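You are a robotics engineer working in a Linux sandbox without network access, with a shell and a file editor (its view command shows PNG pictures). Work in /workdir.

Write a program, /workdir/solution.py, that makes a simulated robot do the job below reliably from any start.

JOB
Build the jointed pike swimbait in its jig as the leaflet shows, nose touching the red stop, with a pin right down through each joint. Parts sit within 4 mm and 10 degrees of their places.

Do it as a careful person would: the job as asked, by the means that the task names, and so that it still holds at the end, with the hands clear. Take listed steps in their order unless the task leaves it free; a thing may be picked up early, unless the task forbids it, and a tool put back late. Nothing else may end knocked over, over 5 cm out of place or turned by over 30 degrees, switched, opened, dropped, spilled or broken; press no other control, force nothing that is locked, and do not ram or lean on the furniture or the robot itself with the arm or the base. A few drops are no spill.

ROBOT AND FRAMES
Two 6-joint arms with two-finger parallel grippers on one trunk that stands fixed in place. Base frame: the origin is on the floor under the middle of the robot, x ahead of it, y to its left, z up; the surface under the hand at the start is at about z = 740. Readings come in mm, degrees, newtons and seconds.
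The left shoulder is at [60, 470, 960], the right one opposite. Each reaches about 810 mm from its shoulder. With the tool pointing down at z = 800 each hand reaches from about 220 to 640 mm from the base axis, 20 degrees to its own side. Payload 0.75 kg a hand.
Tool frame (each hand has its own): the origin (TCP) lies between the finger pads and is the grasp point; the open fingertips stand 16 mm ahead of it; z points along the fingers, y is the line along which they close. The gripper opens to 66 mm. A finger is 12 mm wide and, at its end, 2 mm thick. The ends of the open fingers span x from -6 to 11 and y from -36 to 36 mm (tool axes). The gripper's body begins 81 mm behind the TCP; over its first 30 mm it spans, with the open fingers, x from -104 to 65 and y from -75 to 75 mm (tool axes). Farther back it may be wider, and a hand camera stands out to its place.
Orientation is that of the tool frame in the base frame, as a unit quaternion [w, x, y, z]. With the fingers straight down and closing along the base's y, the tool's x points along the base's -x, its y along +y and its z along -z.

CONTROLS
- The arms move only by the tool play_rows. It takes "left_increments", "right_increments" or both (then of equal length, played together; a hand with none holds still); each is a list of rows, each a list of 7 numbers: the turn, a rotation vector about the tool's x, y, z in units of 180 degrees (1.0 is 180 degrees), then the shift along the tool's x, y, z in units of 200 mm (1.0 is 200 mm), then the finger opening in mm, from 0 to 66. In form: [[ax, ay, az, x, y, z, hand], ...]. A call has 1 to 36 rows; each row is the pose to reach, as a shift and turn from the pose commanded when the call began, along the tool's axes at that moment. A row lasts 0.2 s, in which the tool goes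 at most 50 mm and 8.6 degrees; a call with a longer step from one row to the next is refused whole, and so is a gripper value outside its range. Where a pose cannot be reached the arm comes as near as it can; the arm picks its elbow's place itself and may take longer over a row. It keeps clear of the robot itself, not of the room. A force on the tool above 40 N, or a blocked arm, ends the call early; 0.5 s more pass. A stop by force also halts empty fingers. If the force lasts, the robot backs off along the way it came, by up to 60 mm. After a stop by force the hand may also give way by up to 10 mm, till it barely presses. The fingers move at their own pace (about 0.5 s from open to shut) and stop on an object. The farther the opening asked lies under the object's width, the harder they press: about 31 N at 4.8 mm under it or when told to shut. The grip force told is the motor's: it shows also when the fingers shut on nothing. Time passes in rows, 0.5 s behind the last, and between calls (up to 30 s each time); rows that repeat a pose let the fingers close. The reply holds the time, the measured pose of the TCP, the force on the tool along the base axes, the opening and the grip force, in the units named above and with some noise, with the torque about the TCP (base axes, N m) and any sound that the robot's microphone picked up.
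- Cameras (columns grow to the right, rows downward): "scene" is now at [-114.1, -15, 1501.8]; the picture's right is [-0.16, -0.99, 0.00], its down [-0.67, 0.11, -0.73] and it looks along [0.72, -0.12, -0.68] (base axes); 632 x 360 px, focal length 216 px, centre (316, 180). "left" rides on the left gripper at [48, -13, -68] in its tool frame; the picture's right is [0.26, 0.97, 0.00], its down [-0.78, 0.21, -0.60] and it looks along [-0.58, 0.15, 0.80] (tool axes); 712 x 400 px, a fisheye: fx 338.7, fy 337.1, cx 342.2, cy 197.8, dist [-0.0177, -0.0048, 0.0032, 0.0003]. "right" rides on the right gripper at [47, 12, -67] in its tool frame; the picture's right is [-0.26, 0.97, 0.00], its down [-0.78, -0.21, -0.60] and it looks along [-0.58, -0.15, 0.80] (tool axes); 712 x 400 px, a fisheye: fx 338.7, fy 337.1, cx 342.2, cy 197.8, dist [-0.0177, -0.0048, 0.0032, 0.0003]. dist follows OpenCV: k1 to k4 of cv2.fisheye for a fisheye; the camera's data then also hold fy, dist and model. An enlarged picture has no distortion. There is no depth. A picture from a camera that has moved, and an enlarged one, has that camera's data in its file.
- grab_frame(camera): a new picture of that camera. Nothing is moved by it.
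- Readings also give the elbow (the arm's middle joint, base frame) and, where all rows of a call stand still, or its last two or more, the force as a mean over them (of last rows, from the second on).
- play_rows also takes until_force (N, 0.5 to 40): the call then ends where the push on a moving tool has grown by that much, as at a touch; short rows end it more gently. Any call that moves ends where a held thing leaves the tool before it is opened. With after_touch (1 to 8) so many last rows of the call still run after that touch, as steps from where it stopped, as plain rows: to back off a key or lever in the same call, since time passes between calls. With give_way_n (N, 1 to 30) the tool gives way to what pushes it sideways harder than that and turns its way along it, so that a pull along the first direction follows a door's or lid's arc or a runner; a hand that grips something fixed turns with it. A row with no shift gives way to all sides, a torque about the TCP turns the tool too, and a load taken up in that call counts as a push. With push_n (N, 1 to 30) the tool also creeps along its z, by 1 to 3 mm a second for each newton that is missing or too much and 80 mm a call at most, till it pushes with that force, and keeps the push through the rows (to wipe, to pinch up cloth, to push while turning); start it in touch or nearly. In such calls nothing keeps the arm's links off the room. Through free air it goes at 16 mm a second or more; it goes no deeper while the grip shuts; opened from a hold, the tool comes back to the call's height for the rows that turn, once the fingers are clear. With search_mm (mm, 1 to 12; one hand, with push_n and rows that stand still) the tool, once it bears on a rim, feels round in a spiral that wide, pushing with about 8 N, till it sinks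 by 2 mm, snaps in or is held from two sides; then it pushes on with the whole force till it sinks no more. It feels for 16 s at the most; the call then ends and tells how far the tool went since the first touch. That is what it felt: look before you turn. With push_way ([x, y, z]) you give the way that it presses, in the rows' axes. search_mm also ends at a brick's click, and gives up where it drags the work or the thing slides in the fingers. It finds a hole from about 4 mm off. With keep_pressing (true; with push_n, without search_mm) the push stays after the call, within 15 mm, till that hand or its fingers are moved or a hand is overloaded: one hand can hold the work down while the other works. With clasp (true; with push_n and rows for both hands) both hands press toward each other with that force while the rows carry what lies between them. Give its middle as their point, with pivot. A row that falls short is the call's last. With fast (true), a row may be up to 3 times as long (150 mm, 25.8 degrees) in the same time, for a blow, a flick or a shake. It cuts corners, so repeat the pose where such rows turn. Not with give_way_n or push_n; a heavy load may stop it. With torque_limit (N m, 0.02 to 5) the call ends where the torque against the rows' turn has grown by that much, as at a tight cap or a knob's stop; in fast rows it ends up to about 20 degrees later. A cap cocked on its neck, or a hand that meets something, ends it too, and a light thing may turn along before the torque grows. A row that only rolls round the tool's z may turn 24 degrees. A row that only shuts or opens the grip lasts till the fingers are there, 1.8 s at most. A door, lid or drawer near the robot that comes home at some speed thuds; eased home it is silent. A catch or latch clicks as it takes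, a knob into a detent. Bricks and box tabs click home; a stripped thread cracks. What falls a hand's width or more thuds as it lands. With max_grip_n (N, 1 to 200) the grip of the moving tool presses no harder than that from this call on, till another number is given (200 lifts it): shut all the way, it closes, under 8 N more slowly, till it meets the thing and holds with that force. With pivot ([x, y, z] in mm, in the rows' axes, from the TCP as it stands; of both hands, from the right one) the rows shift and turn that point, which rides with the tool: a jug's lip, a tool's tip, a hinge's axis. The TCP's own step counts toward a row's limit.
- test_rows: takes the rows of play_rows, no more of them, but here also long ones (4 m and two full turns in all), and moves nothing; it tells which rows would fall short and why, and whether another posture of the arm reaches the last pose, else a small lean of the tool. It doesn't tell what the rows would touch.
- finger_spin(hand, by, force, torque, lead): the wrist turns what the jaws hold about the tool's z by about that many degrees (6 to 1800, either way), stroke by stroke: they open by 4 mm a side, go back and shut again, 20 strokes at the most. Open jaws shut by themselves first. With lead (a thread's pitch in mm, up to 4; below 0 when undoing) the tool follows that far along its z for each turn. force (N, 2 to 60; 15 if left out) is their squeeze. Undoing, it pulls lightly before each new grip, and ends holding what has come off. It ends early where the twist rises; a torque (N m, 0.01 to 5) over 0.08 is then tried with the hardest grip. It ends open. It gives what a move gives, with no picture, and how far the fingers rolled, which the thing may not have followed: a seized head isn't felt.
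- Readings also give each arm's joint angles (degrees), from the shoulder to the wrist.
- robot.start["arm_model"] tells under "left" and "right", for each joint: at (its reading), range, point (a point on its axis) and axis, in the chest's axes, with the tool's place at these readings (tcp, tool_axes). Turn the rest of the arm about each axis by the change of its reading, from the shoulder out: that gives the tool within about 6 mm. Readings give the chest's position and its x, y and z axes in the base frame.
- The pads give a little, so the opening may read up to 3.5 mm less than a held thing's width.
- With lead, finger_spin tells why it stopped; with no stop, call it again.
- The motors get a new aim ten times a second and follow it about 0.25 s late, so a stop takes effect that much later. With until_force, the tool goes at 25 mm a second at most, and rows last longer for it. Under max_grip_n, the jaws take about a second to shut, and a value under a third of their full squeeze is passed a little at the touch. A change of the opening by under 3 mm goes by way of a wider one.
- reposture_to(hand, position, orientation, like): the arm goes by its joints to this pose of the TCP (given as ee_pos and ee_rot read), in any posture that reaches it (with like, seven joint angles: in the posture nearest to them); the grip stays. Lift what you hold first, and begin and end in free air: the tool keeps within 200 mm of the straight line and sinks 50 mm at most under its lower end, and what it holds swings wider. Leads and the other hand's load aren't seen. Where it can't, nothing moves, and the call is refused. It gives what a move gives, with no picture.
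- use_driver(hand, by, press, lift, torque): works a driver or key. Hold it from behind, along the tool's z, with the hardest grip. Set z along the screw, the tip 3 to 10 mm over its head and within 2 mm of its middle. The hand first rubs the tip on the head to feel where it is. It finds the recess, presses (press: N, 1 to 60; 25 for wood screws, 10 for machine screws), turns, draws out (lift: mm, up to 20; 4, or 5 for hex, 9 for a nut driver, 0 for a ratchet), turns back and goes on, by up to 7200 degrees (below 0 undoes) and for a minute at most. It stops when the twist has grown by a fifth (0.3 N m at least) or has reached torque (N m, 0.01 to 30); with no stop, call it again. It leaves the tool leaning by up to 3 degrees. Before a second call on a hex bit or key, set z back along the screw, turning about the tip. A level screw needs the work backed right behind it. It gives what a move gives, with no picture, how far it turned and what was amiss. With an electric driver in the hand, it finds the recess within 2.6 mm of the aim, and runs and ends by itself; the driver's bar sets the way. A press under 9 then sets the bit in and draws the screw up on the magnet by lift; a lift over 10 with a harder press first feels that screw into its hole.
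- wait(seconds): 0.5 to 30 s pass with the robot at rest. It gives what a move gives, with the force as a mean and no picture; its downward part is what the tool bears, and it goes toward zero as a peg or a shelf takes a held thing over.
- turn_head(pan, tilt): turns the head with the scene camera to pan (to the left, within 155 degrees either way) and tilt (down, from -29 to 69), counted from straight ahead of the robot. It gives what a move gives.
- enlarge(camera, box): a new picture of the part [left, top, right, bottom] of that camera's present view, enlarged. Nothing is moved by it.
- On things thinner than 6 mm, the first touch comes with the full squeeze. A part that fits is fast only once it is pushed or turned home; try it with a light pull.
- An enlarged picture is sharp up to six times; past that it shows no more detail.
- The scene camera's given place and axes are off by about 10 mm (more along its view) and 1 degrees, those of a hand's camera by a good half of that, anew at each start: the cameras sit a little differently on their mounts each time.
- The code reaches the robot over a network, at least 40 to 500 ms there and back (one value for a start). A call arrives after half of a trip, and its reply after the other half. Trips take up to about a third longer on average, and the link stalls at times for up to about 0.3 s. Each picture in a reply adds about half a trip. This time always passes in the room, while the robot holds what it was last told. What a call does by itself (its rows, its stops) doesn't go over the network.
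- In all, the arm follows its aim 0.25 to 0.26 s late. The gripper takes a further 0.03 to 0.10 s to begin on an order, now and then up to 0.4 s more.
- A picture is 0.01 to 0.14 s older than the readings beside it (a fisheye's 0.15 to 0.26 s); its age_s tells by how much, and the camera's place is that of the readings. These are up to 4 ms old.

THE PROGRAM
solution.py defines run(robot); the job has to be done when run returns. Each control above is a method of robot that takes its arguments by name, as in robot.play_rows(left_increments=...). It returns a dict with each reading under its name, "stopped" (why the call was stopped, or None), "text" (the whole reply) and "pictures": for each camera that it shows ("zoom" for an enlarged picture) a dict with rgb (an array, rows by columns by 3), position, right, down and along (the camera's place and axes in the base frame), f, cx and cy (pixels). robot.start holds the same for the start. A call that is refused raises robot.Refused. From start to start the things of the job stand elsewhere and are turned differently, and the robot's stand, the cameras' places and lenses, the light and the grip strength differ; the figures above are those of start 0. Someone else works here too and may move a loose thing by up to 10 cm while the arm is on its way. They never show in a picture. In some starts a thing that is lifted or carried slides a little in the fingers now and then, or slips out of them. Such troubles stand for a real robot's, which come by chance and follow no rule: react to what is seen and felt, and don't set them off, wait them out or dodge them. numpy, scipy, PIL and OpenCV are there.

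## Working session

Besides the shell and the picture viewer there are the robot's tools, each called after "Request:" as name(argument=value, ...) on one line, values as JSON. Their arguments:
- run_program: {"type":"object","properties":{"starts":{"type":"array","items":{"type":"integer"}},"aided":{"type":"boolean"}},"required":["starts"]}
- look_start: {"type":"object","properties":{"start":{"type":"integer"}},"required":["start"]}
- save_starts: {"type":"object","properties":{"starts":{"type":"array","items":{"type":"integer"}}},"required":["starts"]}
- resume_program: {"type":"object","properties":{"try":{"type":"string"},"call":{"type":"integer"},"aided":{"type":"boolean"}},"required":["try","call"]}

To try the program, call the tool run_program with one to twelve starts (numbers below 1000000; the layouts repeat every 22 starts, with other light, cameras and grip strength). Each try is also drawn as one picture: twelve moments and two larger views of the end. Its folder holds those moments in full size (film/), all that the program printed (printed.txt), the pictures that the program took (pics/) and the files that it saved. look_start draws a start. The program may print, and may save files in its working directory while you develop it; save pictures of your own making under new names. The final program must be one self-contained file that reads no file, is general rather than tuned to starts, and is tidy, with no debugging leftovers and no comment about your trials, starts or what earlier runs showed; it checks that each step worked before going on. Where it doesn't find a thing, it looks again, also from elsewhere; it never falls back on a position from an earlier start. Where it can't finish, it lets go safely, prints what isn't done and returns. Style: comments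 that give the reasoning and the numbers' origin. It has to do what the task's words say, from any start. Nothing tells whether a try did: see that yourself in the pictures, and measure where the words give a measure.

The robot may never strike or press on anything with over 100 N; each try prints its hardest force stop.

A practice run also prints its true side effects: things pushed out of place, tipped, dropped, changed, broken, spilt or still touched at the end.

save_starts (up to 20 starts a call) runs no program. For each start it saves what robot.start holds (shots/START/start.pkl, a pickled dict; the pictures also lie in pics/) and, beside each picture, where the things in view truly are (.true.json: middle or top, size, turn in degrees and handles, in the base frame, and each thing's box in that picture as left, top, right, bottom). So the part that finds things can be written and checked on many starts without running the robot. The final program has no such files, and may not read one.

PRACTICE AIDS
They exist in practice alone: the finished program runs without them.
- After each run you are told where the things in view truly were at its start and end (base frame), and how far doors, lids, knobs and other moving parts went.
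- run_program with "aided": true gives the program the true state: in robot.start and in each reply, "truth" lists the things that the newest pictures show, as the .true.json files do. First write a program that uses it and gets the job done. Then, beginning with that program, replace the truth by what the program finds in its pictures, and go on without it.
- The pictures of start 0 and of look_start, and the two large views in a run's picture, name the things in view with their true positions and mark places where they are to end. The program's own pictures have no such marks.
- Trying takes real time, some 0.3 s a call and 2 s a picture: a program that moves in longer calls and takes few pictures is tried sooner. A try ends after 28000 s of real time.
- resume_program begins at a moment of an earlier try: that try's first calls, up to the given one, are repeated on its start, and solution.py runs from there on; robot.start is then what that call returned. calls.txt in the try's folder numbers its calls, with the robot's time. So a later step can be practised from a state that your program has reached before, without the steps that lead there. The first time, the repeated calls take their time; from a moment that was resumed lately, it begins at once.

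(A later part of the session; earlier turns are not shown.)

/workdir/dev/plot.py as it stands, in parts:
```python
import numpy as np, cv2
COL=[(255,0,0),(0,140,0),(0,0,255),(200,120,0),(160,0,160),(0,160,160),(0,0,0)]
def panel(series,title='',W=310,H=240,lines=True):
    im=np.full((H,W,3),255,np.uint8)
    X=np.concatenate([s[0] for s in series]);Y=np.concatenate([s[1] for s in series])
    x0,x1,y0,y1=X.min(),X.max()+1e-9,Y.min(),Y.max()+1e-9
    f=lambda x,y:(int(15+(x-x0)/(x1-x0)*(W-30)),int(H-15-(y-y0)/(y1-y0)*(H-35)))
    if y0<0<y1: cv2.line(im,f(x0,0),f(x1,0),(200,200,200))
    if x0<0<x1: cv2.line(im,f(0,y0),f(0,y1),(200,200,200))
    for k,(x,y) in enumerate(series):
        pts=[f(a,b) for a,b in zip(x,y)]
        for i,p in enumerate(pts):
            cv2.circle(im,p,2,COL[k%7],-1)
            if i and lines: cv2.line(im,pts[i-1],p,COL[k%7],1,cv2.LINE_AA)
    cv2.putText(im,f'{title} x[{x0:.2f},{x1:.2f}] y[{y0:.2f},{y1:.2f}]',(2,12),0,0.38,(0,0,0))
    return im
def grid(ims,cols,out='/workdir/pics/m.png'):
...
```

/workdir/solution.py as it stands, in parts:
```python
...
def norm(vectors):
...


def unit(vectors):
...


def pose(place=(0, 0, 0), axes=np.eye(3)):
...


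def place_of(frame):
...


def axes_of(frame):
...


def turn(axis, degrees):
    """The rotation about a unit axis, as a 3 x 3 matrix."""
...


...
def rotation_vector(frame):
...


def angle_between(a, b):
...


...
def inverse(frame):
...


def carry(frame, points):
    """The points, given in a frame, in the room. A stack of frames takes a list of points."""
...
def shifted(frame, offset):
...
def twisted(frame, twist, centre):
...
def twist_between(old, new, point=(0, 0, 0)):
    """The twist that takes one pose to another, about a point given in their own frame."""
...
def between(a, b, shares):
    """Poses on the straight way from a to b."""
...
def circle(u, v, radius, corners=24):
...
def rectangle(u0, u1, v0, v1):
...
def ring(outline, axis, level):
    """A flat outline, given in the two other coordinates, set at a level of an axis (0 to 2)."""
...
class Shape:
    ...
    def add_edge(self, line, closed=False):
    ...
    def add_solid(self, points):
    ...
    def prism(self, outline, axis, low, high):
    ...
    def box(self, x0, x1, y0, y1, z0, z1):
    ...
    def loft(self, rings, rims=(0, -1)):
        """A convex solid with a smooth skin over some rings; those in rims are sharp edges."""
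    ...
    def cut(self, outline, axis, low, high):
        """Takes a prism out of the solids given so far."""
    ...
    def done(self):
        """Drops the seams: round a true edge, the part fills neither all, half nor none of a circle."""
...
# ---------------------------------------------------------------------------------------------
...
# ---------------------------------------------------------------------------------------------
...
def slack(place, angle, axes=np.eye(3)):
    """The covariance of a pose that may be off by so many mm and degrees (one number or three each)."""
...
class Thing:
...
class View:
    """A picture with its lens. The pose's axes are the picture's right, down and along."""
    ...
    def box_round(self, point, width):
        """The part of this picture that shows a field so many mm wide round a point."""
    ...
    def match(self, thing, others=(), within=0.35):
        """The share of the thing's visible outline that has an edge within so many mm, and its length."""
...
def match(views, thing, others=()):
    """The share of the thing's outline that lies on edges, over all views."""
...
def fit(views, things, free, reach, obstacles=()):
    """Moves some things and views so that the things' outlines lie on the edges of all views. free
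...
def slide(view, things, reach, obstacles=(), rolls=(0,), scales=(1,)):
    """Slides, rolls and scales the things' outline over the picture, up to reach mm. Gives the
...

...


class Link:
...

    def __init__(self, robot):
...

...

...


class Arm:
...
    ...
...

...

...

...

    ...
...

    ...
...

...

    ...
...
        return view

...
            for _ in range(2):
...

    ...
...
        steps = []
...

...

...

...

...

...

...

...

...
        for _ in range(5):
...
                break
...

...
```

```bash
cd /workdir && wc -l src/* && cat > src/c_parts.py <<'E'


# ---------------------------------------------------------------------------------------------
# The kit, measured in close pictures. Each part's x runs from nose to tail and its z upward.
# ---------------------------------------------------------------------------------------------

EYE_X = 5.3  # the hole in a tongue, from the tongue's tip
HOLE_X = {'head': 67.0, 'chest': 55.5, 'belly': 50.5}  # the pin's hole over a fork
SEAT_Z = 40.5  # the floor of the recess round that hole, on which the pin's head comes to rest
PIN_HEAD, PIN_LENGTH = 6.0, 40.0
DORSAL_SLOT_X, BEAD_SLOT_X = 28.3, 47.1


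def oval(half_width, top, bottom, floor=0.0):
    """A segment's cross-section: a superellipse of power 2.7 with a flat underside."""
    u, v = circle(0, 0, 1, 48).T
    u, v = np.sign(u) * abs(u) ** (2 / 2.7), np.sign(v) * abs(v) ** (2 / 2.7)
    return np.c_[half_width * u, np.maximum((top + bottom + (top - bottom) * v) / 2, floor)]


def segment_shape(name, sections):
    shape, end = Shape(), sections[-1][0]
    shape.loft([ring(oval(*section), 0, x) for x, *section in sections])
    if name != 'head':
        shape.box(0, 15, -5.2, 5.2, 13, 26.9)
        shape.cut(circle(EYE_X, 0, 2.65), 2, 12, 28)
    if name == 'tail':
        shape.cut(rectangle(DORSAL_SLOT_X - 7.7, DORSAL_SLOT_X + 7.7, -2.36, 2.36), 2, 26, 50)
        shape.cut(rectangle(BEAD_SLOT_X - 3.8, BEAD_SLOT_X + 3.8, -3.85, 3.85), 2, 11.3, 50)
        shape.cut(rectangle(BEAD_SLOT_X, end + 1, -1.78, 1.78), 2, 11.3, 50)
    else:
        shape.cut(rectangle(HOLE_X[name] - 5.8, end + 1, 12, 28), 1, -20, 20)
        shape.cut(circle(HOLE_X[name], 0, 4.15), 2, SEAT_Z, 50)
        shape.cut(circle(HOLE_X[name], 0, 2.05), 2, 3, SEAT_Z)
    return shape.done()


def rod(stations):
    return [ring(circle(0, 0, radius), 2, z) for z, radius in stations]


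def pin_shape():
    """Its origin is on top of the head."""
    shape = Shape(0.7)
    shape.loft(rod([(-PIN_HEAD, 3.4), (0.5 - PIN_HEAD, 3.6), (-0.5, 3.6), (0, 3.4)]))
    shape.loft(rod([(-PIN_LENGTH, 0.8), (3 - PIN_LENGTH, 1.78), (-PIN_HEAD, 1.78)]), rims=(0,))
    return shape.done()


def tail_fin_shape():
    """Its origin is in the middle of the bead."""
    shape = Shape()
    shape.loft(rod([(-10.3, 1.75), (-9.85, 2.8), (-8.8, 3.25), (8.8, 3.25), (9.85, 2.8), (10.3, 1.75)]), rims=(1, 4))
    shape.box(2, 10, -1.2, 1.2, -9, 9)
    shape.prism([[10, -8.4], [25.3, -10.5], [41.3, 0], [25.3, 10.5], [10, 8.4]], 1, -1.84, 1.84)
    lobe = np.array([[25.3, 0], [41.3, 0], [56.3, 17.6], [56.3, 19.8], [53.9, 22.1], [25.3, 10.5]])
    for side in (-1, 1):
        shape.prism(lobe * [1, side], 1, -1.84, 1.84)
    return shape.done()


def dorsal_fin_shape():
    """Its origin is where the tab meets the blade."""
    shape = Shape()
    shape.box(-7.3, 7.3, -1.6, 1.6, -13, 0)
    shape.prism([[-10.6, 0], [3.1, 16.6], [9.8, 20.4], [12.1, 19.4], [14.3, 11.4], [12.8, 0]], 1, -1.75, 1.75)
    return shape.done()


SHAPES = {
    'head': segment_shape('head', [(0, 4.15, 17.0, 9.95), (7.9, 8.05, 21.7, 4.6), (19.9, 10.35, 26.45, 0.4),
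                                   (33.8, 12.4, 32.4, -2.5), (53.6, 13.65, 39.95, -2.2), (73.5, 14.05, 43.2, -2.1)]),
    'chest': segment_shape('chest', [(14.9, 14.0, 43.05, -2.2), (38, 13.9, 44.8, -2.6), (62, 14.0, 45.15, -2.2)]),
    'belly': segment_shape('belly', [(14.9, 14.0, 44.85, -2.4), (35, 13.5, 44.3, -2.4), (57, 12.6, 42.7, -2.4)]),
    'tail': segment_shape('tail', [(15, 12.5, 42.6, -2.3), (36, 10.8, 37.6, -2.3), (56, 8.0, 32.5, 4.5, 7.3)]),
    'pin': pin_shape(),
    'tail fin': tail_fin_shape(),
    'dorsal fin': dorsal_fin_shape(),
}
SEGMENTS = ('head', 'chest', 'belly', 'tail')

# The bench is the board with all that is fixed to it. Its origin is on the floor of the jig's
# channel at the face of the red stop, its x runs along the channel and its y away from the robot.
TABLE_Z, BOARD_Z, CHANNEL_Z = 740.0, 751.0, 767.6
BOARD = (-213.0, 467.0, -75.4, 165.2)
RACK_HOLES = [(317.3 + 35 * n, 75.2) for n in range(3)]


def bench_shape():
    shape, foot = Shape(2.5), BOARD_Z - CHANNEL_Z
    shape.box(-13.8, 272, -35, 35, foot, 0)
    shape.box(-11.4, 0, -23.9, 23.9, 0, 21.6)
    for side in (-1, 1):
        rail = np.array([[14.9, 0], [24.3, 0], [24.3, 9], [16.8, 9], [14.9, 5.5]])
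        shape.prism(rail * [side, 1], 0, 0, 237)
    shape.box(299.2, 405.4, 63.1, 87.4, foot, -1.1)  # the pins' rack
    shape.box(64.2, 85.1, 103.5, 127.5, foot, 4.6)  # the tail fin's holder
    shape.box(180.9, 213.1, 103.5, 127.5, foot, 0.7)  # the dorsal fin's holder
    shape.spacing = 8
    shape.box(*BOARD, foot - 1.5, foot)  # of the board, only the blue mat's edge shows well
    return shape.done()


def plain_box(*bounds):
    shape = Shape(1000)
    shape.box(*bounds)
    return shape.done()


def finger_shape(side):
    """A finger in the tool's frame with the gripper shut; only the edges of its last 40 mm are used."""
    def section(z, x0, x1, inner, outer):
        return ring(rectangle(x0, x1, side * inner, side * outer), 2, z)

    shape, tip, root = Shape(), section(16, -2.4, 7.7, 0, 1), section(-25, -17.2, 15.5, 4.1, 20)
    shape.add_solid([tip, root])
    shape.add_solid([root, section(-32, -19.7, 22.5, 4.1, 23), section(-41, -22, 26.5, 4.1, 25),
                     section(-53, -23, 21.5, 5.1, 26)])
    shape.add_edge(tip)
    for a, b in zip(tip, root):
        shape.add_edge([a, b])
    shape.done()
    for x in (-7.2, 5.9):  # the rim of the opening in its inner face
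        shape.add_edge([[1.2, side * 1.85, -2.4], [x, side * 4.1, -25]])
    return shape


BENCH = bench_shape()
FINGERS = {side: finger_shape(side) for side in (-1, 1)}
E
cat > src/e_arm.py <<'E'


# ---------------------------------------------------------------------------------------------
# The arms: their geometry, where they truly are, and how to bring soft joints to a pose.
# ---------------------------------------------------------------------------------------------

DOWN = np.diag([-1.0, 1.0, -1.0])
OPEN = 66.0

# The hand as balls [x, y, z, radius] in the tool's frame; a finger's y counts from its inner face.
FINGER_BALLS = np.array(
    [[x, y, z, radius] for z, xs, y, radius in (
        (15, (-1.7, 2.6, 7), 0.6, 1), (10, (-2.7, 2.6, 7), 2.2, 2), (4, (-4, 1.5, 7), 4, 3.2), (-4, (-5, 7), 6.4, 4.6),
        (-14, (-7, 7), 9.3, 6.5), (-26, (-9, 9), 13, 9), (-42, (-11, 15), 16, 12), (-62, (-10, 10), 16, 13))
     for x in xs])
BODY_BALLS = np.array(
    [[x, y, -91, 16] for x in (-7, 7) for y in (-60, -36, -12, 12, 36, 60)]  # the fingers' rail
    + [[50, y, -76, 17] for y in (-12, 12)]  # the camera
    + [[-78, y, -120, 27] for y in (-10, 10)] + [[-42, 0, -120, 20]]  # the mount on the other side
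    + [[0, 0, -125, 33], [0, 0, -165, 40], [0, 0, -200, 45]], float)  # motor and wrist


class Trouble(Exception):
    """A step has not worked out; the message says what was seen."""


class Link:
    """Calls the robot and keeps its newest readings."""

    def __init__(self, robot):
        self.robot, self.readings = robot, dict(robot.start)

    def call(self, control, **arguments):
        reply = getattr(self.robot, control)(**arguments)
        self.readings.update(reply)
        return reply

    def picture(self, camera, box=None):
        reply = self.call('enlarge', camera=camera, box=box) if box else self.call('grab_frame', camera=camera)
        return next(iter(reply['pictures'].values()))


class Arm:
    # Link lengths and joint ranges from robot.start['arm_model']; the upper arm has a kink at its end.
    UPPER, FORE, HAND, KINK = 305.9, 299.6, 199.7, 11.31
    FLANGE = turn(Y, -90) @ DOWN
    # The elbow is kept from straightening and the wrist from passing through its straight posture.
    LOWEST = np.array([-175, -104, 24, -150, 8, -175])
    HIGHEST = np.array([175, 70, 178, 150, 126, 175])
    # What makes the hand lie off its reading: offsets of the six joints, a shift of the shoulder
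    # against the frame that the scene camera set up, a turn of the hand, and a rest that holds nearby.
    NEARBY = slack(1.5, 0.35)
    FIRST_DOUBT = block_diag(np.diag(np.radians([1.5, 1, 1, 2.5, 2.5, 2.5]) ** 2), slack([20, 20, 6], 0.7), NEARBY)

    def __init__(self, link, side):
        self.link, self.side = link, side
        self.outward = 1 if side == 'left' else -1
        self.shoulder = np.array([60, 470 * self.outward, 960.0])
        self.command, self.opening = self.reading, OPEN
        self.errors, self.doubt = np.zeros(18), self.FIRST_DOUBT
        self.last_fix = self.joints(self.reading)
        # Friction: by how many degrees a joint's command leads it when it has moved up or down.
        self.leads = {1: np.array([0.27, 0.3, 0.7, 0.3, 0.3, 0.3]), -1: np.array([-0.25, -1.5, -0.3, -0.3, -0.3, -0.3])}
        self.lens = View(link.robot.start['pictures'][side])
        self.mount = inverse(self.reading) @ self.lens.pose
        self.held, self.grip = None, None  # the thing in the fingers, and its pose in the tool's frame

    # ----- geometry

    def chain(self, angles):
        """For joint angles: a point on each joint's axis, the axes, and the tool's pose."""
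        base = turn(Z, angles[..., 0])
        upper = base @ turn(Y, angles[..., 1] + self.KINK - 90)
        fore = base @ turn(Y, angles[..., 1] + angles[..., 2] - 90)
        rolled = fore @ turn(X, angles[..., 3])
        bent = rolled @ turn(Y, angles[..., 4])
        tool = bent @ turn(X, angles[..., 5]) @ self.FLANGE
        elbow = self.shoulder + self.UPPER * upper[..., 0]
        wrist = elbow + self.FORE * fore[..., 0]
        points = np.stack(np.broadcast_arrays(self.shoulder, self.shoulder, elbow, wrist, wrist, wrist), -2)
        axes = np.stack([base[..., 2], base[..., 1], base[..., 1], fore[..., 0], rolled[..., 1], bent[..., 0]], -2)
        return points, axes, pose(wrist + self.HAND * tool[..., 2], tool)

    def joints(self, tool):
        """The joint angles for a pose; if it is too far, the elbow comes out straight."""
        wrist = place_of(tool) - self.HAND * tool[..., :3, 2] - self.shoulder
        reach = np.clip(norm(wrist), 60, self.UPPER + self.FORE - 0.01)
        heading = np.degrees(np.arctan2(wrist[..., 1], wrist[..., 0]))
        rise = np.degrees(np.arcsin(unit(wrist)[..., 2])
                          + np.arccos((self.UPPER ** 2 + reach ** 2 - self.FORE ** 2) / (2 * self.UPPER * reach)))
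        bend = np.degrees(np.arccos((reach ** 2 - self.UPPER ** 2 - self.FORE ** 2) / (2 * self.UPPER * self.FORE)))
        rest = turn(Y, rise - bend) @ turn(Z, -heading) @ axes_of(tool) @ self.FLANGE.T
        hand = np.degrees([np.arctan2(rest[..., 1, 0], -rest[..., 2, 0]), np.arccos(np.clip(rest[..., 0, 0], -1, 1)),
                           np.arctan2(rest[..., 0, 1], rest[..., 0, 2])])
        return np.stack([heading, 90 - self.KINK - rise, bend + self.KINK, *hand], -1)

    def freedom(self, angles):
        """The degrees that are left to the nearest end of a joint's range."""
        return np.minimum(angles - self.LOWEST, self.HIGHEST - angles).min(-1)

    def balls(self, tool, opening):
        """The centres and radii of balls that fill the hand at a pose or at a stack of poses."""
        fingers = [(FINGER_BALLS + [0, opening / 2, 0, 0]) * [1, side, 1, 1] for side in (-1, 1)]
        hand = np.vstack([*fingers, BODY_BALLS])
        return carry(tool, hand[:, :3]), hand[:, 3]

    def forearm(self, tool):
        points = self.chain(self.joints(tool))[0]
        elbow, wrist = points[..., 2:3, :], points[..., 3:4, :]
        return wrist + np.linspace(0.15, 1, 6)[:, None] * (elbow - wrist), np.full(6, 45.0)

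    # ----- where the hand truly is

    @property
    def reading(self):
        w, x, y, z = self.link.readings[self.side + '_ee_rot']
        return pose(self.link.readings[self.side + '_ee_pos'], Rotation.from_quat([x, y, z, w]).as_matrix())

    @property
    def width(self):
        return self.link.readings[self.side + '_width']

    @property
    def tool(self):
        return self.truth_of(self.reading)

    def effect(self, angles):
        """The tool's twist for each of the 18 errors, and the share of the nearby one that holds here."""
        points, axes, tool = self.chain(angles)
        effect = np.zeros(angles.shape[:-1] + (6, 18))
        effect[..., :6] = np.swapaxes(np.concatenate([np.cross(axes, place_of(tool)[..., None, :] - points), axes], -1), -1, -2)
        effect[..., :3, 6:9], effect[..., 3:, 9:12], effect[..., 12:] = np.eye(3), axes_of(tool), np.eye(6)
        share = np.exp(-norm((angles - self.last_fix) / [30, 40, 60, 60, 60, 120]))
        return effect, np.where(np.arange(18) < 12, 1, share[..., None])

    def offset(self, reading):
        effect, kept = self.effect(self.joints(reading))
        return (effect @ (kept * self.errors)[..., None])[..., 0]

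    def truth_of(self, reading):
        return twisted(reading, self.offset(reading), place_of(reading))

    def reading_for(self, tool, rounds=4):
        reading = tool
        for _ in range(rounds):
            reading = twisted(tool, -self.offset(reading), place_of(tool))
        return reading

    def expected(self):
        """The errors and their covariance as they hold here, and how they move the camera."""
        effect, kept = self.effect(self.joints(self.reading))
        doubt = self.doubt * np.outer(kept, kept)
        doubt[12:, 12:] += (1 - kept[-1] ** 2) * self.NEARBY + slack(0.3, 0.1)
        lever = axes_of(self.tool) @ place_of(self.mount)
        effect[:3] += np.cross(effect[3:].T, lever).T
        return kept * self.errors, doubt, effect

    def learn(self, view):
        """Kalman step: takes over where a fit has found the camera, for a view just taken."""
        errors, doubt, effect = self.expected()
        before = effect @ doubt @ effect.T
        gain = doubt @ effect.T @ np.linalg.inv(before)
        self.errors = errors + gain @ twist_between(self.tool @ self.mount, view.pose)
        self.doubt = doubt - gain @ (before - view.doubt) @ gain.T
        self.last_fix = self.joints(self.reading)
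        self.follow()

    def follow(self):
        if self.held:
            self.held.pose = self.tool @ self.grip

    # ----- the camera

    def fingers(self, tool):
        return [Thing(shape, tool @ pose([0, side * self.width / 2, 0])) for side, shape in FINGERS.items()]

    def look(self, point=None, width=None):
        """A new picture, if a point is given of a field so many mm wide round it."""
        self.lens.pose = self.tool @ self.mount
        view = View(self.link.picture(self.side, None if point is None else self.lens.box_round(point, width)))
        _, doubt, effect = self.expected()
        view.pose, view.doubt = self.tool @ self.mount, effect @ doubt @ effect.T
        view.riders = [(finger.shape, finger.pose) for finger in self.fingers(inverse(self.mount))]
        self.follow()
        return view

    def find_mount(self, view):
        """The camera sits some mm off its given place. The open fingers in its picture tell where."""
        given, fingers, tips = self.mount, self.fingers(np.eye(4)), np.array([2.5, 0, 8])
        view.riders, tries = [], []
        for back in (-12, -6, 0, 6, 12):
            view.pose = shifted(given, back * unit(place_of(given)))
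            for _ in range(2):
                view.pose = shifted(view.pose, tips - carry(slide(view, fingers, 15)[0], tips))
            fit([view], fingers, {view: (given, slack(6, 0.4))}, 4)
            tries.append((min(view.match(finger)[0] for finger in fingers), view.pose))
        score, mount = max(tries, key=lambda found: found[0])
        if score > 0.5:
            self.mount = mount
        return score > 0.5

    # ----- moving

    def play(self, commands, hold=1, **options):
        """Plays commanded poses, with steps put in where a row would be too long."""
        steps = []
        for goal in commands:
            last = steps[-1] if steps else self.command
            count = int(max(norm(place_of(goal) - place_of(last)) / 45, angle_between(goal, last) / 8)) + 1
            steps.extend(between(last, goal, np.arange(1, count + 1) / count))
        steps += steps[-1:] * hold
        while steps:
            # A row's turn is counted from the call's start and must stay under half a turn.
            batch = list(itertools.takewhile(lambda step: angle_between(step, self.command) < 160, steps[:36]))
            relative = inverse(self.command) @ np.array(batch)
            rows = np.c_[rotation_vector(relative) / np.pi, place_of(relative) / 200, np.full(len(batch), self.opening)]
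            reply = self.link.call('play_rows', **{self.side + '_increments': rows.tolist()}, **options)
            self.command, steps = batch[-1], steps[len(batch):]
            self.follow()
            if reply['stopped'] or 'out of reach' in reply['text']:
                self.command = self.reading
                raise Trouble(f"the {self.side} arm was stopped ({reply['stopped'] or 'out of reach'})")

    def lead(self, change):
        """What to add to the joints' commands while they turn by change; at rest, the middle of the play."""
        share = np.clip(change / 0.1, -1, 1)
        return (1 + share) / 2 * self.leads[1] + (1 - share) / 2 * self.leads[-1]

    def commands_for(self, angles, start):
        """Commands that make the joints pass through the rows of angles in spite of their friction."""
        led = angles + self.lead(np.diff(angles, axis=0, prepend=[start]))
        return self.chain(np.clip(led, self.LOWEST - 6, self.HIGHEST - 0.3))[2]

    def note_leads(self, change):
        """Learns the leads from how far the joints that have just turned freely stayed behind."""
        behind = self.joints(self.command) - self.joints(self.reading)
        for way, leads in self.leads.items():
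            turned = (way * change > 0.25) & (abs(behind - leads) < 1.2)
            leads[turned] += 0.6 * (behind - leads)[turned]

    def sweep(self, angles):
        """Moves through rows of joint angles in free air."""
        start = self.joints(self.reading)
        self.play(self.commands_for(angles, start), hold=2)
        self.note_leads(angles[-1] - np.vstack([start, angles])[-2])

    def glide(self, goal, step=4.0, **options):
        """Moves the tool straight to a true pose near by, perhaps in touch with something."""
        start, goal = self.reading, self.reading_for(goal)
        count = int(max(norm(place_of(goal) - place_of(start)) / step, angle_between(start, goal) / 3)) + 1
        angles, first = self.joints(between(start, goal, np.arange(1, count + 1) / count)), self.joints(start)
        lead = self.lead(angles[-1] - first)
        self.play(self.chain(np.clip(np.vstack([first, angles]) + lead, self.LOWEST - 6, self.HIGHEST - 0.3))[2], **options)

    def push(self, way, step=2.0):
        """Shifts the command. After settle, a push downward finds all joints' play taken up already."""
        count = int(norm(way) / step) + 1
        self.play(shifted(self.command, np.outer(np.arange(1, count + 1) / count, way)))

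    def run_in(self, goal, sideways=6.0):
        """The way back along which settle comes in, which sets shoulder and elbow turning one way."""
        outward = unit((place_of(goal) - self.HAND * goal[:3, 2] - self.shoulder) * [1, 1, 0])
        return 22 * Z - sideways * (0.8 * outward + self.outward * np.cross(Z, outward))

    def settle(self, goal, within=0.3, sideways=6.0):
        """Brings the tool to a true pose from above. The joints stick by the same amounts each time
        that they come the same way, so the miss of one try is taken off the next."""
        wanted, back = self.reading_for(goal), self.run_in(goal, sideways)
        angles = self.joints(wanted)
        aim = self.commands_for(angles[None], self.joints(shifted(wanted, back)))[0]
        for _ in range(5):
            way = [back * Z, back, back, back * [0.6, 0.6, 0.7], back * [0.25, 0.25, 0.4], 4 * Z, 1.5 * Z, 0 * Z]
            self.play(shifted(aim, np.array(way)))
            miss = twist_between(self.reading, wanted)
            askew = np.degrees(norm(miss[3:])) > 0.2 + within
            if norm(miss[:2]) < within and abs(miss[2]) < 2 * within and not askew:
                break
            aim = twisted(aim, miss * np.repeat([1, askew], 3), place_of(aim))

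    def set_fingers(self, opening, force=200):
        self.opening = float(np.clip(opening, 0, OPEN))
        self.play([self.command], hold=2, max_grip_n=force)
E
cat > dev/build.py <<'E'
import glob,sys
s=''.join(open(f).read() for f in sorted(glob.glob('/workdir/src/[a-z]_*.py')))
for extra in sys.argv[1:]:
    s+='\n\n'+(open('/workdir/dev/'+extra).read() if extra.endswith('.py') else extra+'\n')
open('/workdir/solution.py','w').write(s)
compile(s,'solution.py','exec')
print(len(s.splitlines()),'lines')
E
cat > dev/x1.py <<'E'
np.set_printoptions(precision=2, suppress=True, linewidth=200)
def run(robot):
    link=Link(robot); L,R=Arm(link,'left'),Arm(link,'right')
    for a in (L,R): print(a.find_mount(a.lens), place_of(a.mount))
    op=Arm.play
    def play(self,*a,**k):
        op(self,*a,**k); print('   t',link.readings['time'],'miss',twist_between(self.goal,self.reading)*[1,1,1,57,57,57], 'F',link.readings[self.side+'_wrist_force'])
    Arm.play=play
    def go(a,T):
        a.goal=T
        q0,q1=a.joints(a.reading),a.joints(T); a.sweep(q0+np.linspace(0,1,16)[1:,None]*(q1-q0))
    for a,o,T in ((R,L,pose([485,60,880],turn(Z,50)@turn(Y,-45)@DOWN)),(L,R,pose([485,80,870],turn(Z,-90)@turn(Y,-20)@DOWN)),(L,R,pose([580,70,870],turn(Z,-85)@turn(Y,-50)@turn(Z,180)@DOWN)),(R,L,pose([550,-170,870],turn(Z,30)@turn(Y,-45)@DOWN))):
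        go(o,pose([380,520*o.outward,1000],DOWN))
        print('pose',a.joints(T)); go(a,shifted(T,30*Z))
        print('settle'); a.goal=T; a.settle(T)
        print('push')
        for k in range(1,5):
            a.goal=shifted(T,-3*k*Z); a.push(-3*Z)
        T2=shifted(T,[0.7,-0.6,0]); print('settle'); a.goal=T2; a.settle(T2)
        print('glide up'); 
        for k in (5,10,25):
            a.goal=shifted(T2,k*Z); a.glide(a.goal)
        print('settle'); a.goal=T; a.settle(T)
        print('glide y')
        for k in (4,8,12,16):
            a.goal=shifted(T,k*Y); a.glide(a.goal,2)
        print(a.leads)
E
python3 dev/build.py x1.py
```

```text
  101 src/a_geometry.py
  178 src/b_shape.py
  231 src/d_vision.py
  510 total
950 lines
```

Request:
run_program(starts=[0], aided=true)

```text
start 0: the program ran to its end; ended at 252 s after 108 calls; force stops 0; side effects: none; picture: runs/010_start0/film.png
truly, at the start (base frame, mm): pike head middle [379.0, 300.0, 761.0], turned -109.0 degrees; pike chest segment middle [467.0, 223.0, 773.0], turned -5.0 degrees; pike belly segment middle [389.0, 1.0, 762.0], turned -178.0 degrees; pike tail segment middle [585.0, 369.0, 772.0], turned 75.0 degrees; hinge pin middle [559.0, -139.0, 772.0], turned -90.0 degrees; hinge pin middle [559.0, -209.0, 772.0], turned -90.0 degrees; tail fin middle [600.0, 72.0, 774.0], turned -90.0 degrees; dorsal fin middle [600.0, -22.0, 779.0], turned -90.0 degrees; swimbait jig middle [485.0, 47.0, 771.0], turned -90.0 degrees; swimbait board middle [530.0, 50.0, 756.0], turned -90.0 degrees; black lead middle [521.0, -415.0, 742.0]
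truly, at the end (base frame, mm): pike head middle [379.0, 300.0, 761.0], turned -109.0 degrees; pike chest segment middle [467.0, 223.0, 773.0], turned -5.0 degrees; pike belly segment middle [389.0, 1.0, 762.0], turned -178.0 degrees; pike tail segment middle [585.0, 369.0, 772.0], turned 75.0 degrees; hinge pin middle [559.0, -139.0, 772.0], turned -90.0 degrees; hinge pin middle [559.0, -174.0, 772.0], turned -90.0 degrees; hinge pin middle [559.0, -209.0, 772.0], turned -90.0 degrees; tail fin middle [600.0, 72.0, 774.0], turned -90.0 degrees; dorsal fin middle [600.0, -22.0, 779.0], turned -90.0 degrees; swimbait board middle [530.0, 50.0, 756.0], turned -90.0 degrees; swimbait jig middle [485.0, 47.0, 771.0], turned -90.0 degrees; black plug middle [646.0, -395.0, 747.0], turned -90.0 degrees; black lead middle [521.0, -415.0, 742.0]; yellow lead middle [520.0, 515.0, 742.0]; black lead middle [521.0, 600.0, 742.0]; black plug middle [646.0, -435.0, 747.0], turned -90.0 degrees
s [ 1.6  -2.8  -3.9  -0.11  0.58  0.09] F [8.2, -5.0, -2.5]
   t 186.6 miss [ 0.1  -3.1  -3.5  -0.19  0.72  0.2 ] F [7.4, -4.6, -1.4]
{1: array([ 0.17, -0.06,  0.22,  0.3 ,  0.3 ,  0.22]), -1: array([-0.02, -0.93,  0.1 , -0.27, -0.37, -0.07])}
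   t 191.1 miss [ 0.7  -2.4   0.3  -0.8  -0.23 -0.23] F [4.4, 0.2, 0.6]
pose [ 31.96  28.64  99.08 -10.78   7.42  12.07]
   t 195.2 miss [ 0.    2.5   2.1   0.57  0.25 -0.02] F [-3.6, -2.2, 0.1]
settle
   t 197.8 miss [-3.    7.2   2.6   0.7  -0.29  0.61] F [-0.4, -1.4, 1.1]
   t 200.3 miss [-1.1  -0.5  -1.1   0.02  0.32  0.04] F [-2.0, -1.7, 2.3]
   t 202.9 miss [ 0.2  -0.4   0.3  -0.26  0.24  0.16] F [-1.4, -1.8, 1.0]
   t 205.4 miss [-0.8  -1.2  -1.   -0.19  0.31 -0.07] F [-2.0, -1.3, 1.8]
   t 208.0 miss [ 0.7   0.7   0.6  -0.07  0.45 -0.12] F [-1.6, -1.6, 1.5]
push
   t 209.3 miss [ 1.5   0.8   1.1  -0.18  0.27 -0.04] F [-2.4, -1.9, 1.4]
   t 210.7 miss [ 2.3   1.    1.7  -0.05  0.19 -0.01] F [-1.5, -0.2, 1.4]
   t 212.0 miss [ 2.9   1.5   2.   -0.03 -0.06  0.09] F [-1.2, -1.2, 1.3]
   t 213.4 miss [ 3.1   1.4   2.5  -0.03 -0.06  0.09] F [-0.9, 0.0, 1.7]
settle
   t 215.9 miss [-2.6   6.9   3.1   0.86 -0.13  0.46] F [-1.3, -0.2, 1.8]
   t 218.4 miss [-1.8  -0.4  -2.3  -0.03  0.2   0.23] F [-2.7, -0.6, 1.1]
   t 221.0 miss [ 0.   -0.4   0.4   0.01  0.21  0.13] F [-3.3, -0.9, 1.4]
   t 223.6 miss [1.8  0.   1.5  0.05 0.06 0.15] F [-0.8, 0.6, 2.5]
   t 226.1 miss [-0.4  -1.6  -1.7  -0.12  0.28  0.1 ] F [-2.9, -1.3, 1.9]
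glide up
   t 227.6 miss [-1.8  -2.4  -1.7  -0.03  0.62 -0.34] F [1.0, 0.8, -2.7]
   t 229.2 miss [-3.4  -1.8  -3.7  -0.38  1.26  0.08] F [-0.2, -0.6, -3.1]
   t 231.3 miss [-4.7  -1.9  -3.7  -0.1   1.34 -0.04] F [1.3, 0.9, -1.8]
settle
   t 233.9 miss [-3.6   5.4   1.8   0.4  -0.15  0.65] F [-1.9, -1.1, 2.7]
   t 236.4 miss [-0.5   1.2   0.4   0.22  0.    0.08] F [-1.9, -1.0, 0.5]
   t 239.0 miss [-0.7  -0.5  -1.6   0.04  0.11  0.12] F [-2.1, -1.5, 1.9]
   t 241.5 miss [ 0.6   0.6   1.9   0.43 -0.05 -0.1 ] F [-1.5, 0.1, 1.6]
   t 244.1 miss [ 0.   -0.7   0.    0.36  0.04  0.02] F [-0.8, -0.6, 1.4]
glide y
   t 245.9 miss [-3.6  -3.9  -3.4  -0.23  1.04 -0.12] F [-2.7, -2.8, 0.9]
   t 248.0 miss [-1.6  -0.7   0.1   0.63  0.37 -0.21] F [-3.7, -1.7, 1.5]
   t 249.8 miss [-3.3  -3.5  -3.   -0.07  0.76 -0.35] F [-3.5, -2.3, 1.1]
   t 251.9 miss [-3.1  -3.1  -3.   -0.54  1.12 -0.36] F [-3.1, -2.9, 1.8]
{1: array([0.22, 0.24, 0.05, 0.3 , 0.53, 0.3 ]), -1: array([ 0.21, -1.1 ,  0.06, -0.3 , -0.77, -0.34])}
```

```bash
cd /workdir; cat runs/010_start0/printed.txt | cut -c1-110
```

```text
True [ 49.27 -16.88 -69.71]
True [ 58.29   8.4  -77.23]
   t 4.3 miss [-3.6  -1.9   1.2  -1.03 -0.46 -0.11] F [4.1, -0.8, 0.7]
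pose [51.61 45.95 64.41 -2.73 24.68  3.61]
   t 8.4 miss [-1.3   0.4  -1.2  -0.57 -0.07  0.24] F [-6.6, -4.8, 0.9]
settle
   t 11.0 miss [-0.5   2.2   2.5   0.29 -0.02  0.04] F [-2.9, -3.0, 2.2]
   t 13.6 miss [-0.1  -0.2   1.1   0.25  0.08  0.06] F [-2.9, -2.6, 1.8]
   t 16.1 miss [-0.2  -0.7  -3.3   0.05  0.27  0.01] F [-3.8, -5.3, 0.4]
   t 18.6 miss [ 1.3   0.8   4.    0.53 -0.18 -0.01] F [-1.1, -2.0, 1.7]
   t 21.2 miss [-1.5  -0.6  -3.   -0.4   0.17  0.2 ] F [-3.8, -3.1, 1.5]
push
   t 22.6 miss [-1.   -0.3  -3.1  -0.4   0.17  0.2 ] F [-2.4, -2.8, 1.7]
   t 23.9 miss [-0.9  -0.3  -2.   -0.4   0.17  0.2 ] F [-2.9, -2.9, 1.7]
   t 25.3 miss [-0.5  -0.1  -1.7  -0.25  0.08  0.26] F [-2.9, -2.8, 2.0]
   t 26.7 miss [ 0.2   0.6   0.3  -0.   -0.09  0.21] F [-1.2, -0.3, 1.4]
settle
   t 29.2 miss [-0.9   1.2   0.6   0.29  0.1  -0.04] F [-4.5, -4.9, -0.1]
   t 31.8 miss [ 0.    0.5   3.1   0.47 -0.05 -0.03] F [-2.5, -2.4, 1.1]
   t 34.3 miss [ 0.4  -0.1  -3.4   0.19  0.    0.29] F [-5.3, -4.3, 1.5]
   t 36.9 miss [ 0.5  -0.2   1.7   0.11  0.02  0.11] F [-3.4, -3.4, 0.4]
   t 39.5 miss [ 0.3  -0.7   0.    0.27 -0.07  0.18] F [-3.4, -3.1, 0.6]
glide up
   t 41.0 miss [ 0.2  -2.1  -0.7  -0.2   0.04 -0.13] F [2.8, 1.9, -3.3]
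   t 42.6 miss [-0.1  -1.2  -0.1  -0.52  0.28  0.04] F [0.6, -0.3, -1.0]
   t 44.5 miss [-1.5  -1.4  -2.   -0.49  1.02 -0.21] F [0.3, 0.0, -1.6]
settle
   t 47.1 miss [ 0.7   0.    1.1   0.28 -0.14 -0.11] F [-4.4, -5.1, 1.2]
   t 49.6 miss [-0.1  -0.3  -0.6   0.28 -0.14 -0.11] F [-4.1, -4.2, 0.7]
   t 52.1 miss [ 0.2   1.4   1.7   0.44 -0.23 -0.05] F [-2.8, -3.5, 1.9]
   t 54.7 miss [-1.8  -0.5  -1.3   0.36 -0.15  0.07] F [-4.2, -3.9, 0.4]
   t 57.2 miss [ 0.1   1.    1.1   0.36 -0.15  0.07] F [-3.1, -3.7, -0.4]
glide y
   t 58.8 miss [ 0.3  -1.6  -1.5  -0.26  0.17 -0.15] F [-4.0, -5.9, 1.7]
   t 60.5 miss [ 0.7  -3.2  -1.3  -0.56  0.31 -0.24] F [-3.7, -5.9, 1.6]
   t 62.5 miss [ 0.7  -2.7  -1.4  -0.6   0.41 -0.22] F [-4.5, -5.6, 0.4]
   t 64.4 miss [ 1.4  -0.9   1.    0.06 -0.01 -0.02] F [-4.5, -6.2, 0.1]
{1: array([0.27, 0.22, 0.7 , 0.3 , 0.3 , 0.3 ]), -1: array([-0.25, -1.5 , -0.18, -0.3 , -0.59, -0.34])}
   t 70.1 miss [-3.9   1.6  -1.7   1.48 -0.23  0.23] F [3.8, 0.2, -0.1]
pose [-37.12  42.11  64.31 -17.92  62.38  59.68]
   t 74.3 miss [-4.6  -2.6  -2.4  -0.04  0.72  0.36] F [-5.7, 4.0, 0.0]
settle
   t 76.8 miss [ 0.9  -6.2   4.5  -0.53 -0.39 -0.34] F [-0.6, -0.6, 1.5]
   t 79.3 miss [-1.3   0.7  -2.6  -0.12  0.24 -0.04] F [-2.8, 1.5, 0.4]
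   t 81.9 miss [ 1.7   0.5   2.8  -0.11 -0.09 -0.07] F [0.1, 0.3, 1.4]
   t 84.5 miss [ 1.1   0.1   1.5  -0.2  -0.32  0.06] F [0.9, -1.0, 1.6]
   t 87.0 miss [-2.5   0.1  -1.5   0.05  0.07 -0.09] F [-1.3, 1.4, 1.8]
push
   t 88.3 miss [-1.5  -0.6  -1.4  -0.12 -0.11 -0.14] F [0.0, 0.2, 0.8]
   t 89.7 miss [-0.7  -1.1  -1.1  -0.19 -0.17 -0.05] F [1.7, -2.0, 2.8]
   t 91.0 miss [-0.4  -1.4  -0.2  -0.2  -0.19 -0.13] F [0.6, -1.2, 1.0]
   t 92.4 miss [-0.4  -1.3  -0.2  -0.2  -0.19 -0.13] F [-0.5, -0.5, 1.3]
settle
   t 94.9 miss [ 2.   -4.8   5.2  -0.61 -0.63 -0.3 ] F [-0.6, -0.5, 1.2]
   t 97.5 miss [-1.1  -0.2   0.    0.05  0.38 -0.15] F [-0.6, -0.3, 1.6]
   t 100.0 miss [ 0.2   0.2  -1.    0.05  0.38 -0.15] F [-0.9, -0.9, 1.8]
   t 102.5 miss [-0.1   0.6  -0.5   0.05  0.57 -0.02] F [-1.0, 0.9, 1.3]
   t 105.1 miss [ 0.2  -0.5   1.3   0.13 -0.3   0.14] F [-0.9, 0.2, 1.5]
glide up
   t 106.4 miss [-1.1  -0.7   0.2   0.29  0.43 -0.32] F [-0.9, 0.7, -2.9]
   t 108.0 miss [-0.8  -0.2  -3.6   0.37  0.38 -0.15] F [4.9, -4.6, -1.0]
   t 110.1 miss [-0.4  -1.   -1.1   0.21  0.22 -0.12] F [3.0, -3.1, -1.1]
settle
   t 112.7 miss [ 1.5  -3.9   3.8  -0.36 -0.19 -0.13] F [-2.2, 1.7, 0.7]
   t 115.2 miss [-0.5  -1.6  -0.1  -0.44 -0.29 -0.28] F [-1.1, 0.2, 1.6]
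   t 117.8 miss [-0.5  -0.1   1.2  -0.03 -0.17 -0.05] F [-0.3, 0.2, 1.3]
   t 120.3 miss [ 0.9  -0.1   0.5  -0.2  -0.32  0.06] F [-0.7, -0.7, 1.1]
   t 122.8 miss [-0.3   0.9  -0.8  -0.12 -0.24  0.04] F [-1.4, 0.9, 0.6]
glide y
   t 124.4 miss [-2.2  -1.6  -2.    0.29  0.41 -0.48] F [6.3, -5.4, -1.5]
   t 126.3 miss [-3.   -3.8  -1.4   0.13  0.43 -0.32] F [6.9, -5.9, -2.3]
   t 128.5 miss [-2.   -4.2  -2.2  -0.04  0.58 -0.43] F [6.2, -5.6, -0.7]
   t 130.7 miss [-1.9  -3.3  -2.4   0.11  0.21 -0.69] F [6.5, -4.2, -0.8]
{1: array([0.  , 0.31, 0.22, 0.3 , 0.3 , 0.22]), -1: array([-0.02, -0.93, -0.62, -0.09, -0.12, -0.3 ])}
   t 134.8 miss [-3.2  -0.1  -3.5   1.14  0.23  0.  ] F [-3.6, 0.7, -2.1]
pose [-26.04  54.01  53.34 -52.94  55.34 -96.14]
   t 142.7 miss [-0.1  -3.4  -0.1   0.03 -0.09 -0.4 ] F [-3.5, 1.1, 0.2]
settle
   t 145.2 miss [-1.7  -2.6   0.4   0.07  0.55  0.02] F [-6.1, 3.2, 1.1]
   t 147.8 miss [ 0.    0.   -0.4  -0.33 -0.05  0.11] F [-6.0, 2.5, 1.4]
push
   t 149.1 miss [ 0.8  -0.4  -0.8  -0.33 -0.05  0.11] F [-6.8, 3.4, 1.1]
   t 150.5 miss [ 1.5  -0.7   2.3  -0.49 -0.52 -0.12] F [-2.5, 2.1, 1.1]
   t 151.8 miss [ 1.7  -0.5   1.8  -0.5  -0.3  -0.04] F [-3.9, 1.1, 1.1]
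   t 153.1 miss [ 2.4  -0.7   4.   -0.59 -0.71  0.06] F [-0.1, -0.2, 2.6]
settle
   t 155.7 miss [-0.3  -2.2   2.4  -0.27  0.1   0.22] F [-3.9, 1.0, 0.6]
   t 158.2 miss [-1.5  -0.2  -3.4  -0.03  0.51  0.13] F [-7.1, 2.5, 0.7]
   t 160.8 miss [ 1.   -0.6   2.1  -0.4  -0.26 -0.15] F [-5.4, 2.2, 0.7]
   t 163.3 miss [-0.1   0.2  -1.6  -0.34  0.03 -0.1 ] F [-6.0, 2.9, 0.9]
   t 165.9 miss [-0.3   0.3   0.5  -0.26 -0.04 -0.07] F [-7.0, 2.3, 0.9]
glide up
   t 167.4 miss [-2.    1.6  -4.7   0.36  0.65 -0.38] F [-2.3, 0.4, -2.1]
   t 169.2 miss [ 0.9   0.1  -2.4   0.08  0.34 -0.06] F [0.4, 0.2, -0.8]
   t 171.3 miss [ -2.2    1.2  -10.2    0.48   1.16  -0.43] F [0.8, -0.7, -2.2]
settle
   t 173.9 miss [-0.2  -2.   -1.1  -0.26  0.64  0.24] F [-6.9, 3.3, 1.3]
   t 176.4 miss [-0.9  -0.5   1.9   0.04 -0.38 -0.26] F [-4.8, 2.4, 1.6]
   t 179.0 miss [-0.2   0.2  -0.4   0.11 -0.3  -0.29] F [-6.4, 2.7, 0.6]
glide y
   t 180.5 miss [-1.4  -3.7   0.2  -0.52  0.14 -0.24] F [5.8, -2.3, -0.2]
   t 182.4 miss [ 0.3  -2.6  -3.4  -0.1   0.3  -0.13] F [7.0, -4.1, -1.7]
   t 184.4 miss [ 1.6  -2.8  -3.9  -0.11  0.58  0.09] F [8.2, -5.0, -2.5]
   t 186.6 miss [ 0.1  -3.1  -3.5  -0.19  0.72  0.2 ] F [7.4, -4.6, -1.4]
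{1: array([ 0.17, -0.06,  0.22,  0.3 ,  0.3 ,  0.22]), -1: array([-0.02, -0.93,  0.1 , -0.27, -0.37, -0.07])}
   t 191.1 miss [ 0.7  -2.4   0.3  -0.8  -0.23 -0.23] F [4.4, 0.2, 0.6]
pose [ 31.96  28.64  99.08 -10.78   7.42  12.07]
   t 195.2 miss [ 0.    2.5   2.1   0.57  0.25 -0.02] F [-3.6, -2.2, 0.1]
settle
   t 197.8 miss [-3.    7.2   2.6   0.7  -0.29  0.61] F [-0.4, -1.4, 1.1]
   t 200.3 miss [-1.1  -0.5  -1.1   0.02  0.32  0.04] F [-2.0, -1.7, 2.3]
   t 202.9 miss [ 0.2  -0.4   0.3  -0.26  0.24  0.16] F [-1.4, -1.8, 1.0]
   t 205.4 miss [-0.8  -1.2  -1.   -0.19  0.31 -0.07] F [-2.0, -1.3, 1.8]
   t 208.0 miss [ 0.7   0.7   0.6  -0.07  0.45 -0.12] F [-1.6, -1.6, 1.5]
push
   t 209.3 miss [ 1.5   0.8   1.1  -0.18  0.27 -0.04] F [-2.4, -1.9, 1.4]
   t 210.7 miss [ 2.3   1.    1.7  -0.05  0.19 -0.01] F [-1.5, -0.2, 1.4]
   t 212.0 miss [ 2.9   1.5   2.   -0.03 -0.06  0.09] F [-1.2, -1.2, 1.3]
   t 213.4 miss [ 3.1   1.4   2.5  -0.03 -0.06  0.09] F [-0.9, 0.0, 1.7]
settle
   t 215.9 miss [-2.6   6.9   3.1   0.86 -0.13  0.46] F [-1.3, -0.2, 1.8]
   t 218.4 miss [-1.8  -0.4  -2.3  -0.03  0.2   0.23] F [-2.7, -0.6, 1.1]
   t 221.0 miss [ 0.   -0.4   0.4   0.01  0.21  0.13] F [-3.3, -0.9, 1.4]
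   t 223.6 miss [1.8  0.   1.5  0.05 0.06 0.15] F [-0.8, 0.6, 2.5]
   t 226.1 miss [-0.4  -1.6  -1.7  -0.12  0.28  0.1 ] F [-2.9, -1.3, 1.9]
glide up
   t 227.6 miss [-1.8  -2.4  -1.7  -0.03  0.62 -0.34] F [1.0, 0.8, -2.7]
   t 229.2 miss [-3.4  -1.8  -3.7  -0.38  1.26  0.08] F [-0.2, -0.6, -3.1]
   t 231.3 miss [-4.7  -1.9  -3.7  -0.1   1.34 -0.04] F [1.3, 0.9, -1.8]
settle
   t 233.9 miss [-3.6   5.4   1.8   0.4  -0.15  0.65] F [-1.9, -1.1, 2.7]
   t 236.4 miss [-0.5   1.2   0.4   0.22  0.    0.08] F [-1.9, -1.0, 0.5]
   t 239.0 miss [-0.7  -0.5  -1.6   0.04  0.11  0.12] F [-2.1, -1.5, 1.9]
   t 241.5 miss [ 0.6   0.6   1.9   0.43 -0.05 -0.1 ] F [-1.5, 0.1, 1.6]
   t 244.1 miss [ 0.   -0.7   0.    0.36  0.04  0.02] F [-0.8, -0.6, 1.4]
glide y
   t 245.9 miss [-3.6  -3.9  -3.4  -0.23  1.04 -0.12] F [-2.7, -2.8, 0.9]
   t 248.0 miss [-1.6  -0.7   0.1   0.63  0.37 -0.21] F [-3.7, -1.7, 1.5]
   t 249.8 miss [-3.3  -3.5  -3.   -0.07  0.76 -0.35] F [-3.5, -2.3, 1.1]
   t 251.9 miss [-3.1  -3.1  -3.   -0.54  1.12 -0.36] F [-3.1, -2.9, 1.8]
{1: array([0.22, 0.24, 0.05, 0.3 , 0.53, 0.3 ]), -1: array([ 0.21, -1.1 ,  0.06, -0.3 , -0.77, -0.34])}
```

```bash
cd /workdir && cat > dev/x2.py <<'E'
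import pickle
np.set_printoptions(precision=2, suppress=True, linewidth=200)
def run(robot):
    link=Link(robot); L,R=Arm(link,'left'),Arm(link,'right')
    def go(a,T):
        q0,q1=a.joints(a.reading),a.joints(T); a.sweep(q0+np.linspace(0,1,16)[1:,None]*(q1-q0))
    a=L; T=pose([485,80,870],turn(Z,-90)@turn(Y,-20)@DOWN)
    go(R,pose([380,-520,1000],DOWN)); go(a,T)
    q0=a.joints(T); q=q0.copy(); D=[]
    def step(tag,kick=0,hold=2):
        C=a.chain(q)[2]
        rows=[C@pose(axes=turn(Z,kick))] if kick else []
        a.play(rows+[C],hold=hold)
        r=link.readings; p,ax,tool=a.chain(a.joints(a.reading))
        J=np.concatenate([np.cross(ax,place_of(tool)-p)/1000,ax],-1)
        D.append((tag,q-q0,a.joints(a.reading)-q0,np.delete(r['left_joint angles'],2)*[-1,1,1,-1,1,-1]-q0,J@np.r_[r['left_wrist_force'],r['left_torque']],r['time']))
    for tag,j,kick in (('q6',5,0),('q5',4,0),('q5 kick',4,3),('q3',2,0),('q3 kick',2,3),('q1',0,0),('q1 kick',0,3)):
        for d,n in ((0.1,12),(-0.1,18),(0.3,2)):
            for k in range(n):
                q[j]+=d; step(tag,kick)
    pickle.dump(D,open('data.pkl','wb'))
E
python3 dev/build.py x2.py
```

```text
944 lines
```

Request:
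run_program(starts=[0], aided=true)

```text
start 0: the program ran to its end; ended at 329 s after 226 calls; force stops 0; side effects: none; picture: runs/011_start0/film.png
truly, at the start (base frame, mm): pike head middle [379.0, 300.0, 761.0], turned -109.0 degrees; pike chest segment middle [467.0, 223.0, 773.0], turned -5.0 degrees; pike belly segment middle [389.0, 1.0, 762.0], turned -178.0 degrees; pike tail segment middle [585.0, 369.0, 772.0], turned 75.0 degrees; hinge pin middle [559.0, -139.0, 772.0], turned -90.0 degrees; hinge pin middle [559.0, -209.0, 772.0], turned -90.0 degrees; tail fin middle [600.0, 72.0, 774.0], turned -90.0 degrees; dorsal fin middle [600.0, -22.0, 779.0], turned -90.0 degrees; swimbait jig middle [485.0, 47.0, 771.0], turned -90.0 degrees; swimbait board middle [530.0, 50.0, 756.0], turned -90.0 degrees; black lead middle [521.0, -415.0, 742.0]
truly, at the end (base frame, mm): pike head middle [379.0, 300.0, 761.0], turned -109.0 degrees; pike chest segment middle [467.0, 223.0, 773.0], turned -5.0 degrees; pike belly segment middle [389.0, 1.0, 762.0], turned -178.0 degrees; pike tail segment middle [585.0, 369.0, 772.0], turned 75.0 degrees; hinge pin middle [559.0, -139.0, 772.0], turned -90.0 degrees; hinge pin middle [559.0, -174.0, 772.0], turned -90.0 degrees; hinge pin middle [559.0, -209.0, 772.0], turned -90.0 degrees; tail fin middle [600.0, 72.0, 774.0], turned -90.0 degrees; dorsal fin middle [600.0, -22.0, 779.0], turned -90.0 degrees; swimbait jig middle [485.0, 47.0, 771.0], turned -90.0 degrees; swimbait board middle [530.0, 50.0, 756.0], turned -90.0 degrees; swimbait leaflet middle [762.0, 103.0, 873.0], turned -90.0 degrees; yellow lead middle [520.0, -500.0, 742.0]; black lead middle [521.0,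 -415.0, 742.0]; yellow plug middle [648.0, -520.0, 747.0], turned -90.0 degrees; yellow plug middle [648.0, -480.0, 747.0], turned -90.0 degrees
```

```bash
cd /workdir && cat > /tmp/a.py <<'E'
import pickle,sys; sys.path.insert(0,'dev')
from plot import *
D=pickle.load(open('runs/011_start0/data.pkl','rb'))
ims=[]
for tag in dict.fromkeys(d[0] for d in D):
    E=[d for d in D if d[0]==tag]; j=int(tag[1])-1
    c=np.array([d[1] for d in E]); m=np.array([d[2] for d in E]); m2=np.array([d[3] for d in E]); t=np.array([d[4] for d in E]); k=np.arange(len(E))
    ims+= [panel([(c[:,j],m[:,j]),(c[:,j],m2[:,j])],tag+' meas',W=440),panel([(k,m[:,i]) for i in range(6)],'all',W=440),panel([(k,t[:,j])],'torque',W=440),panel([(k,t[:,i]) for i in range(3)],'t123',W=440)]
grid(ims,4)
E
python3 /tmp/a.py
```

```text
(no output)
```

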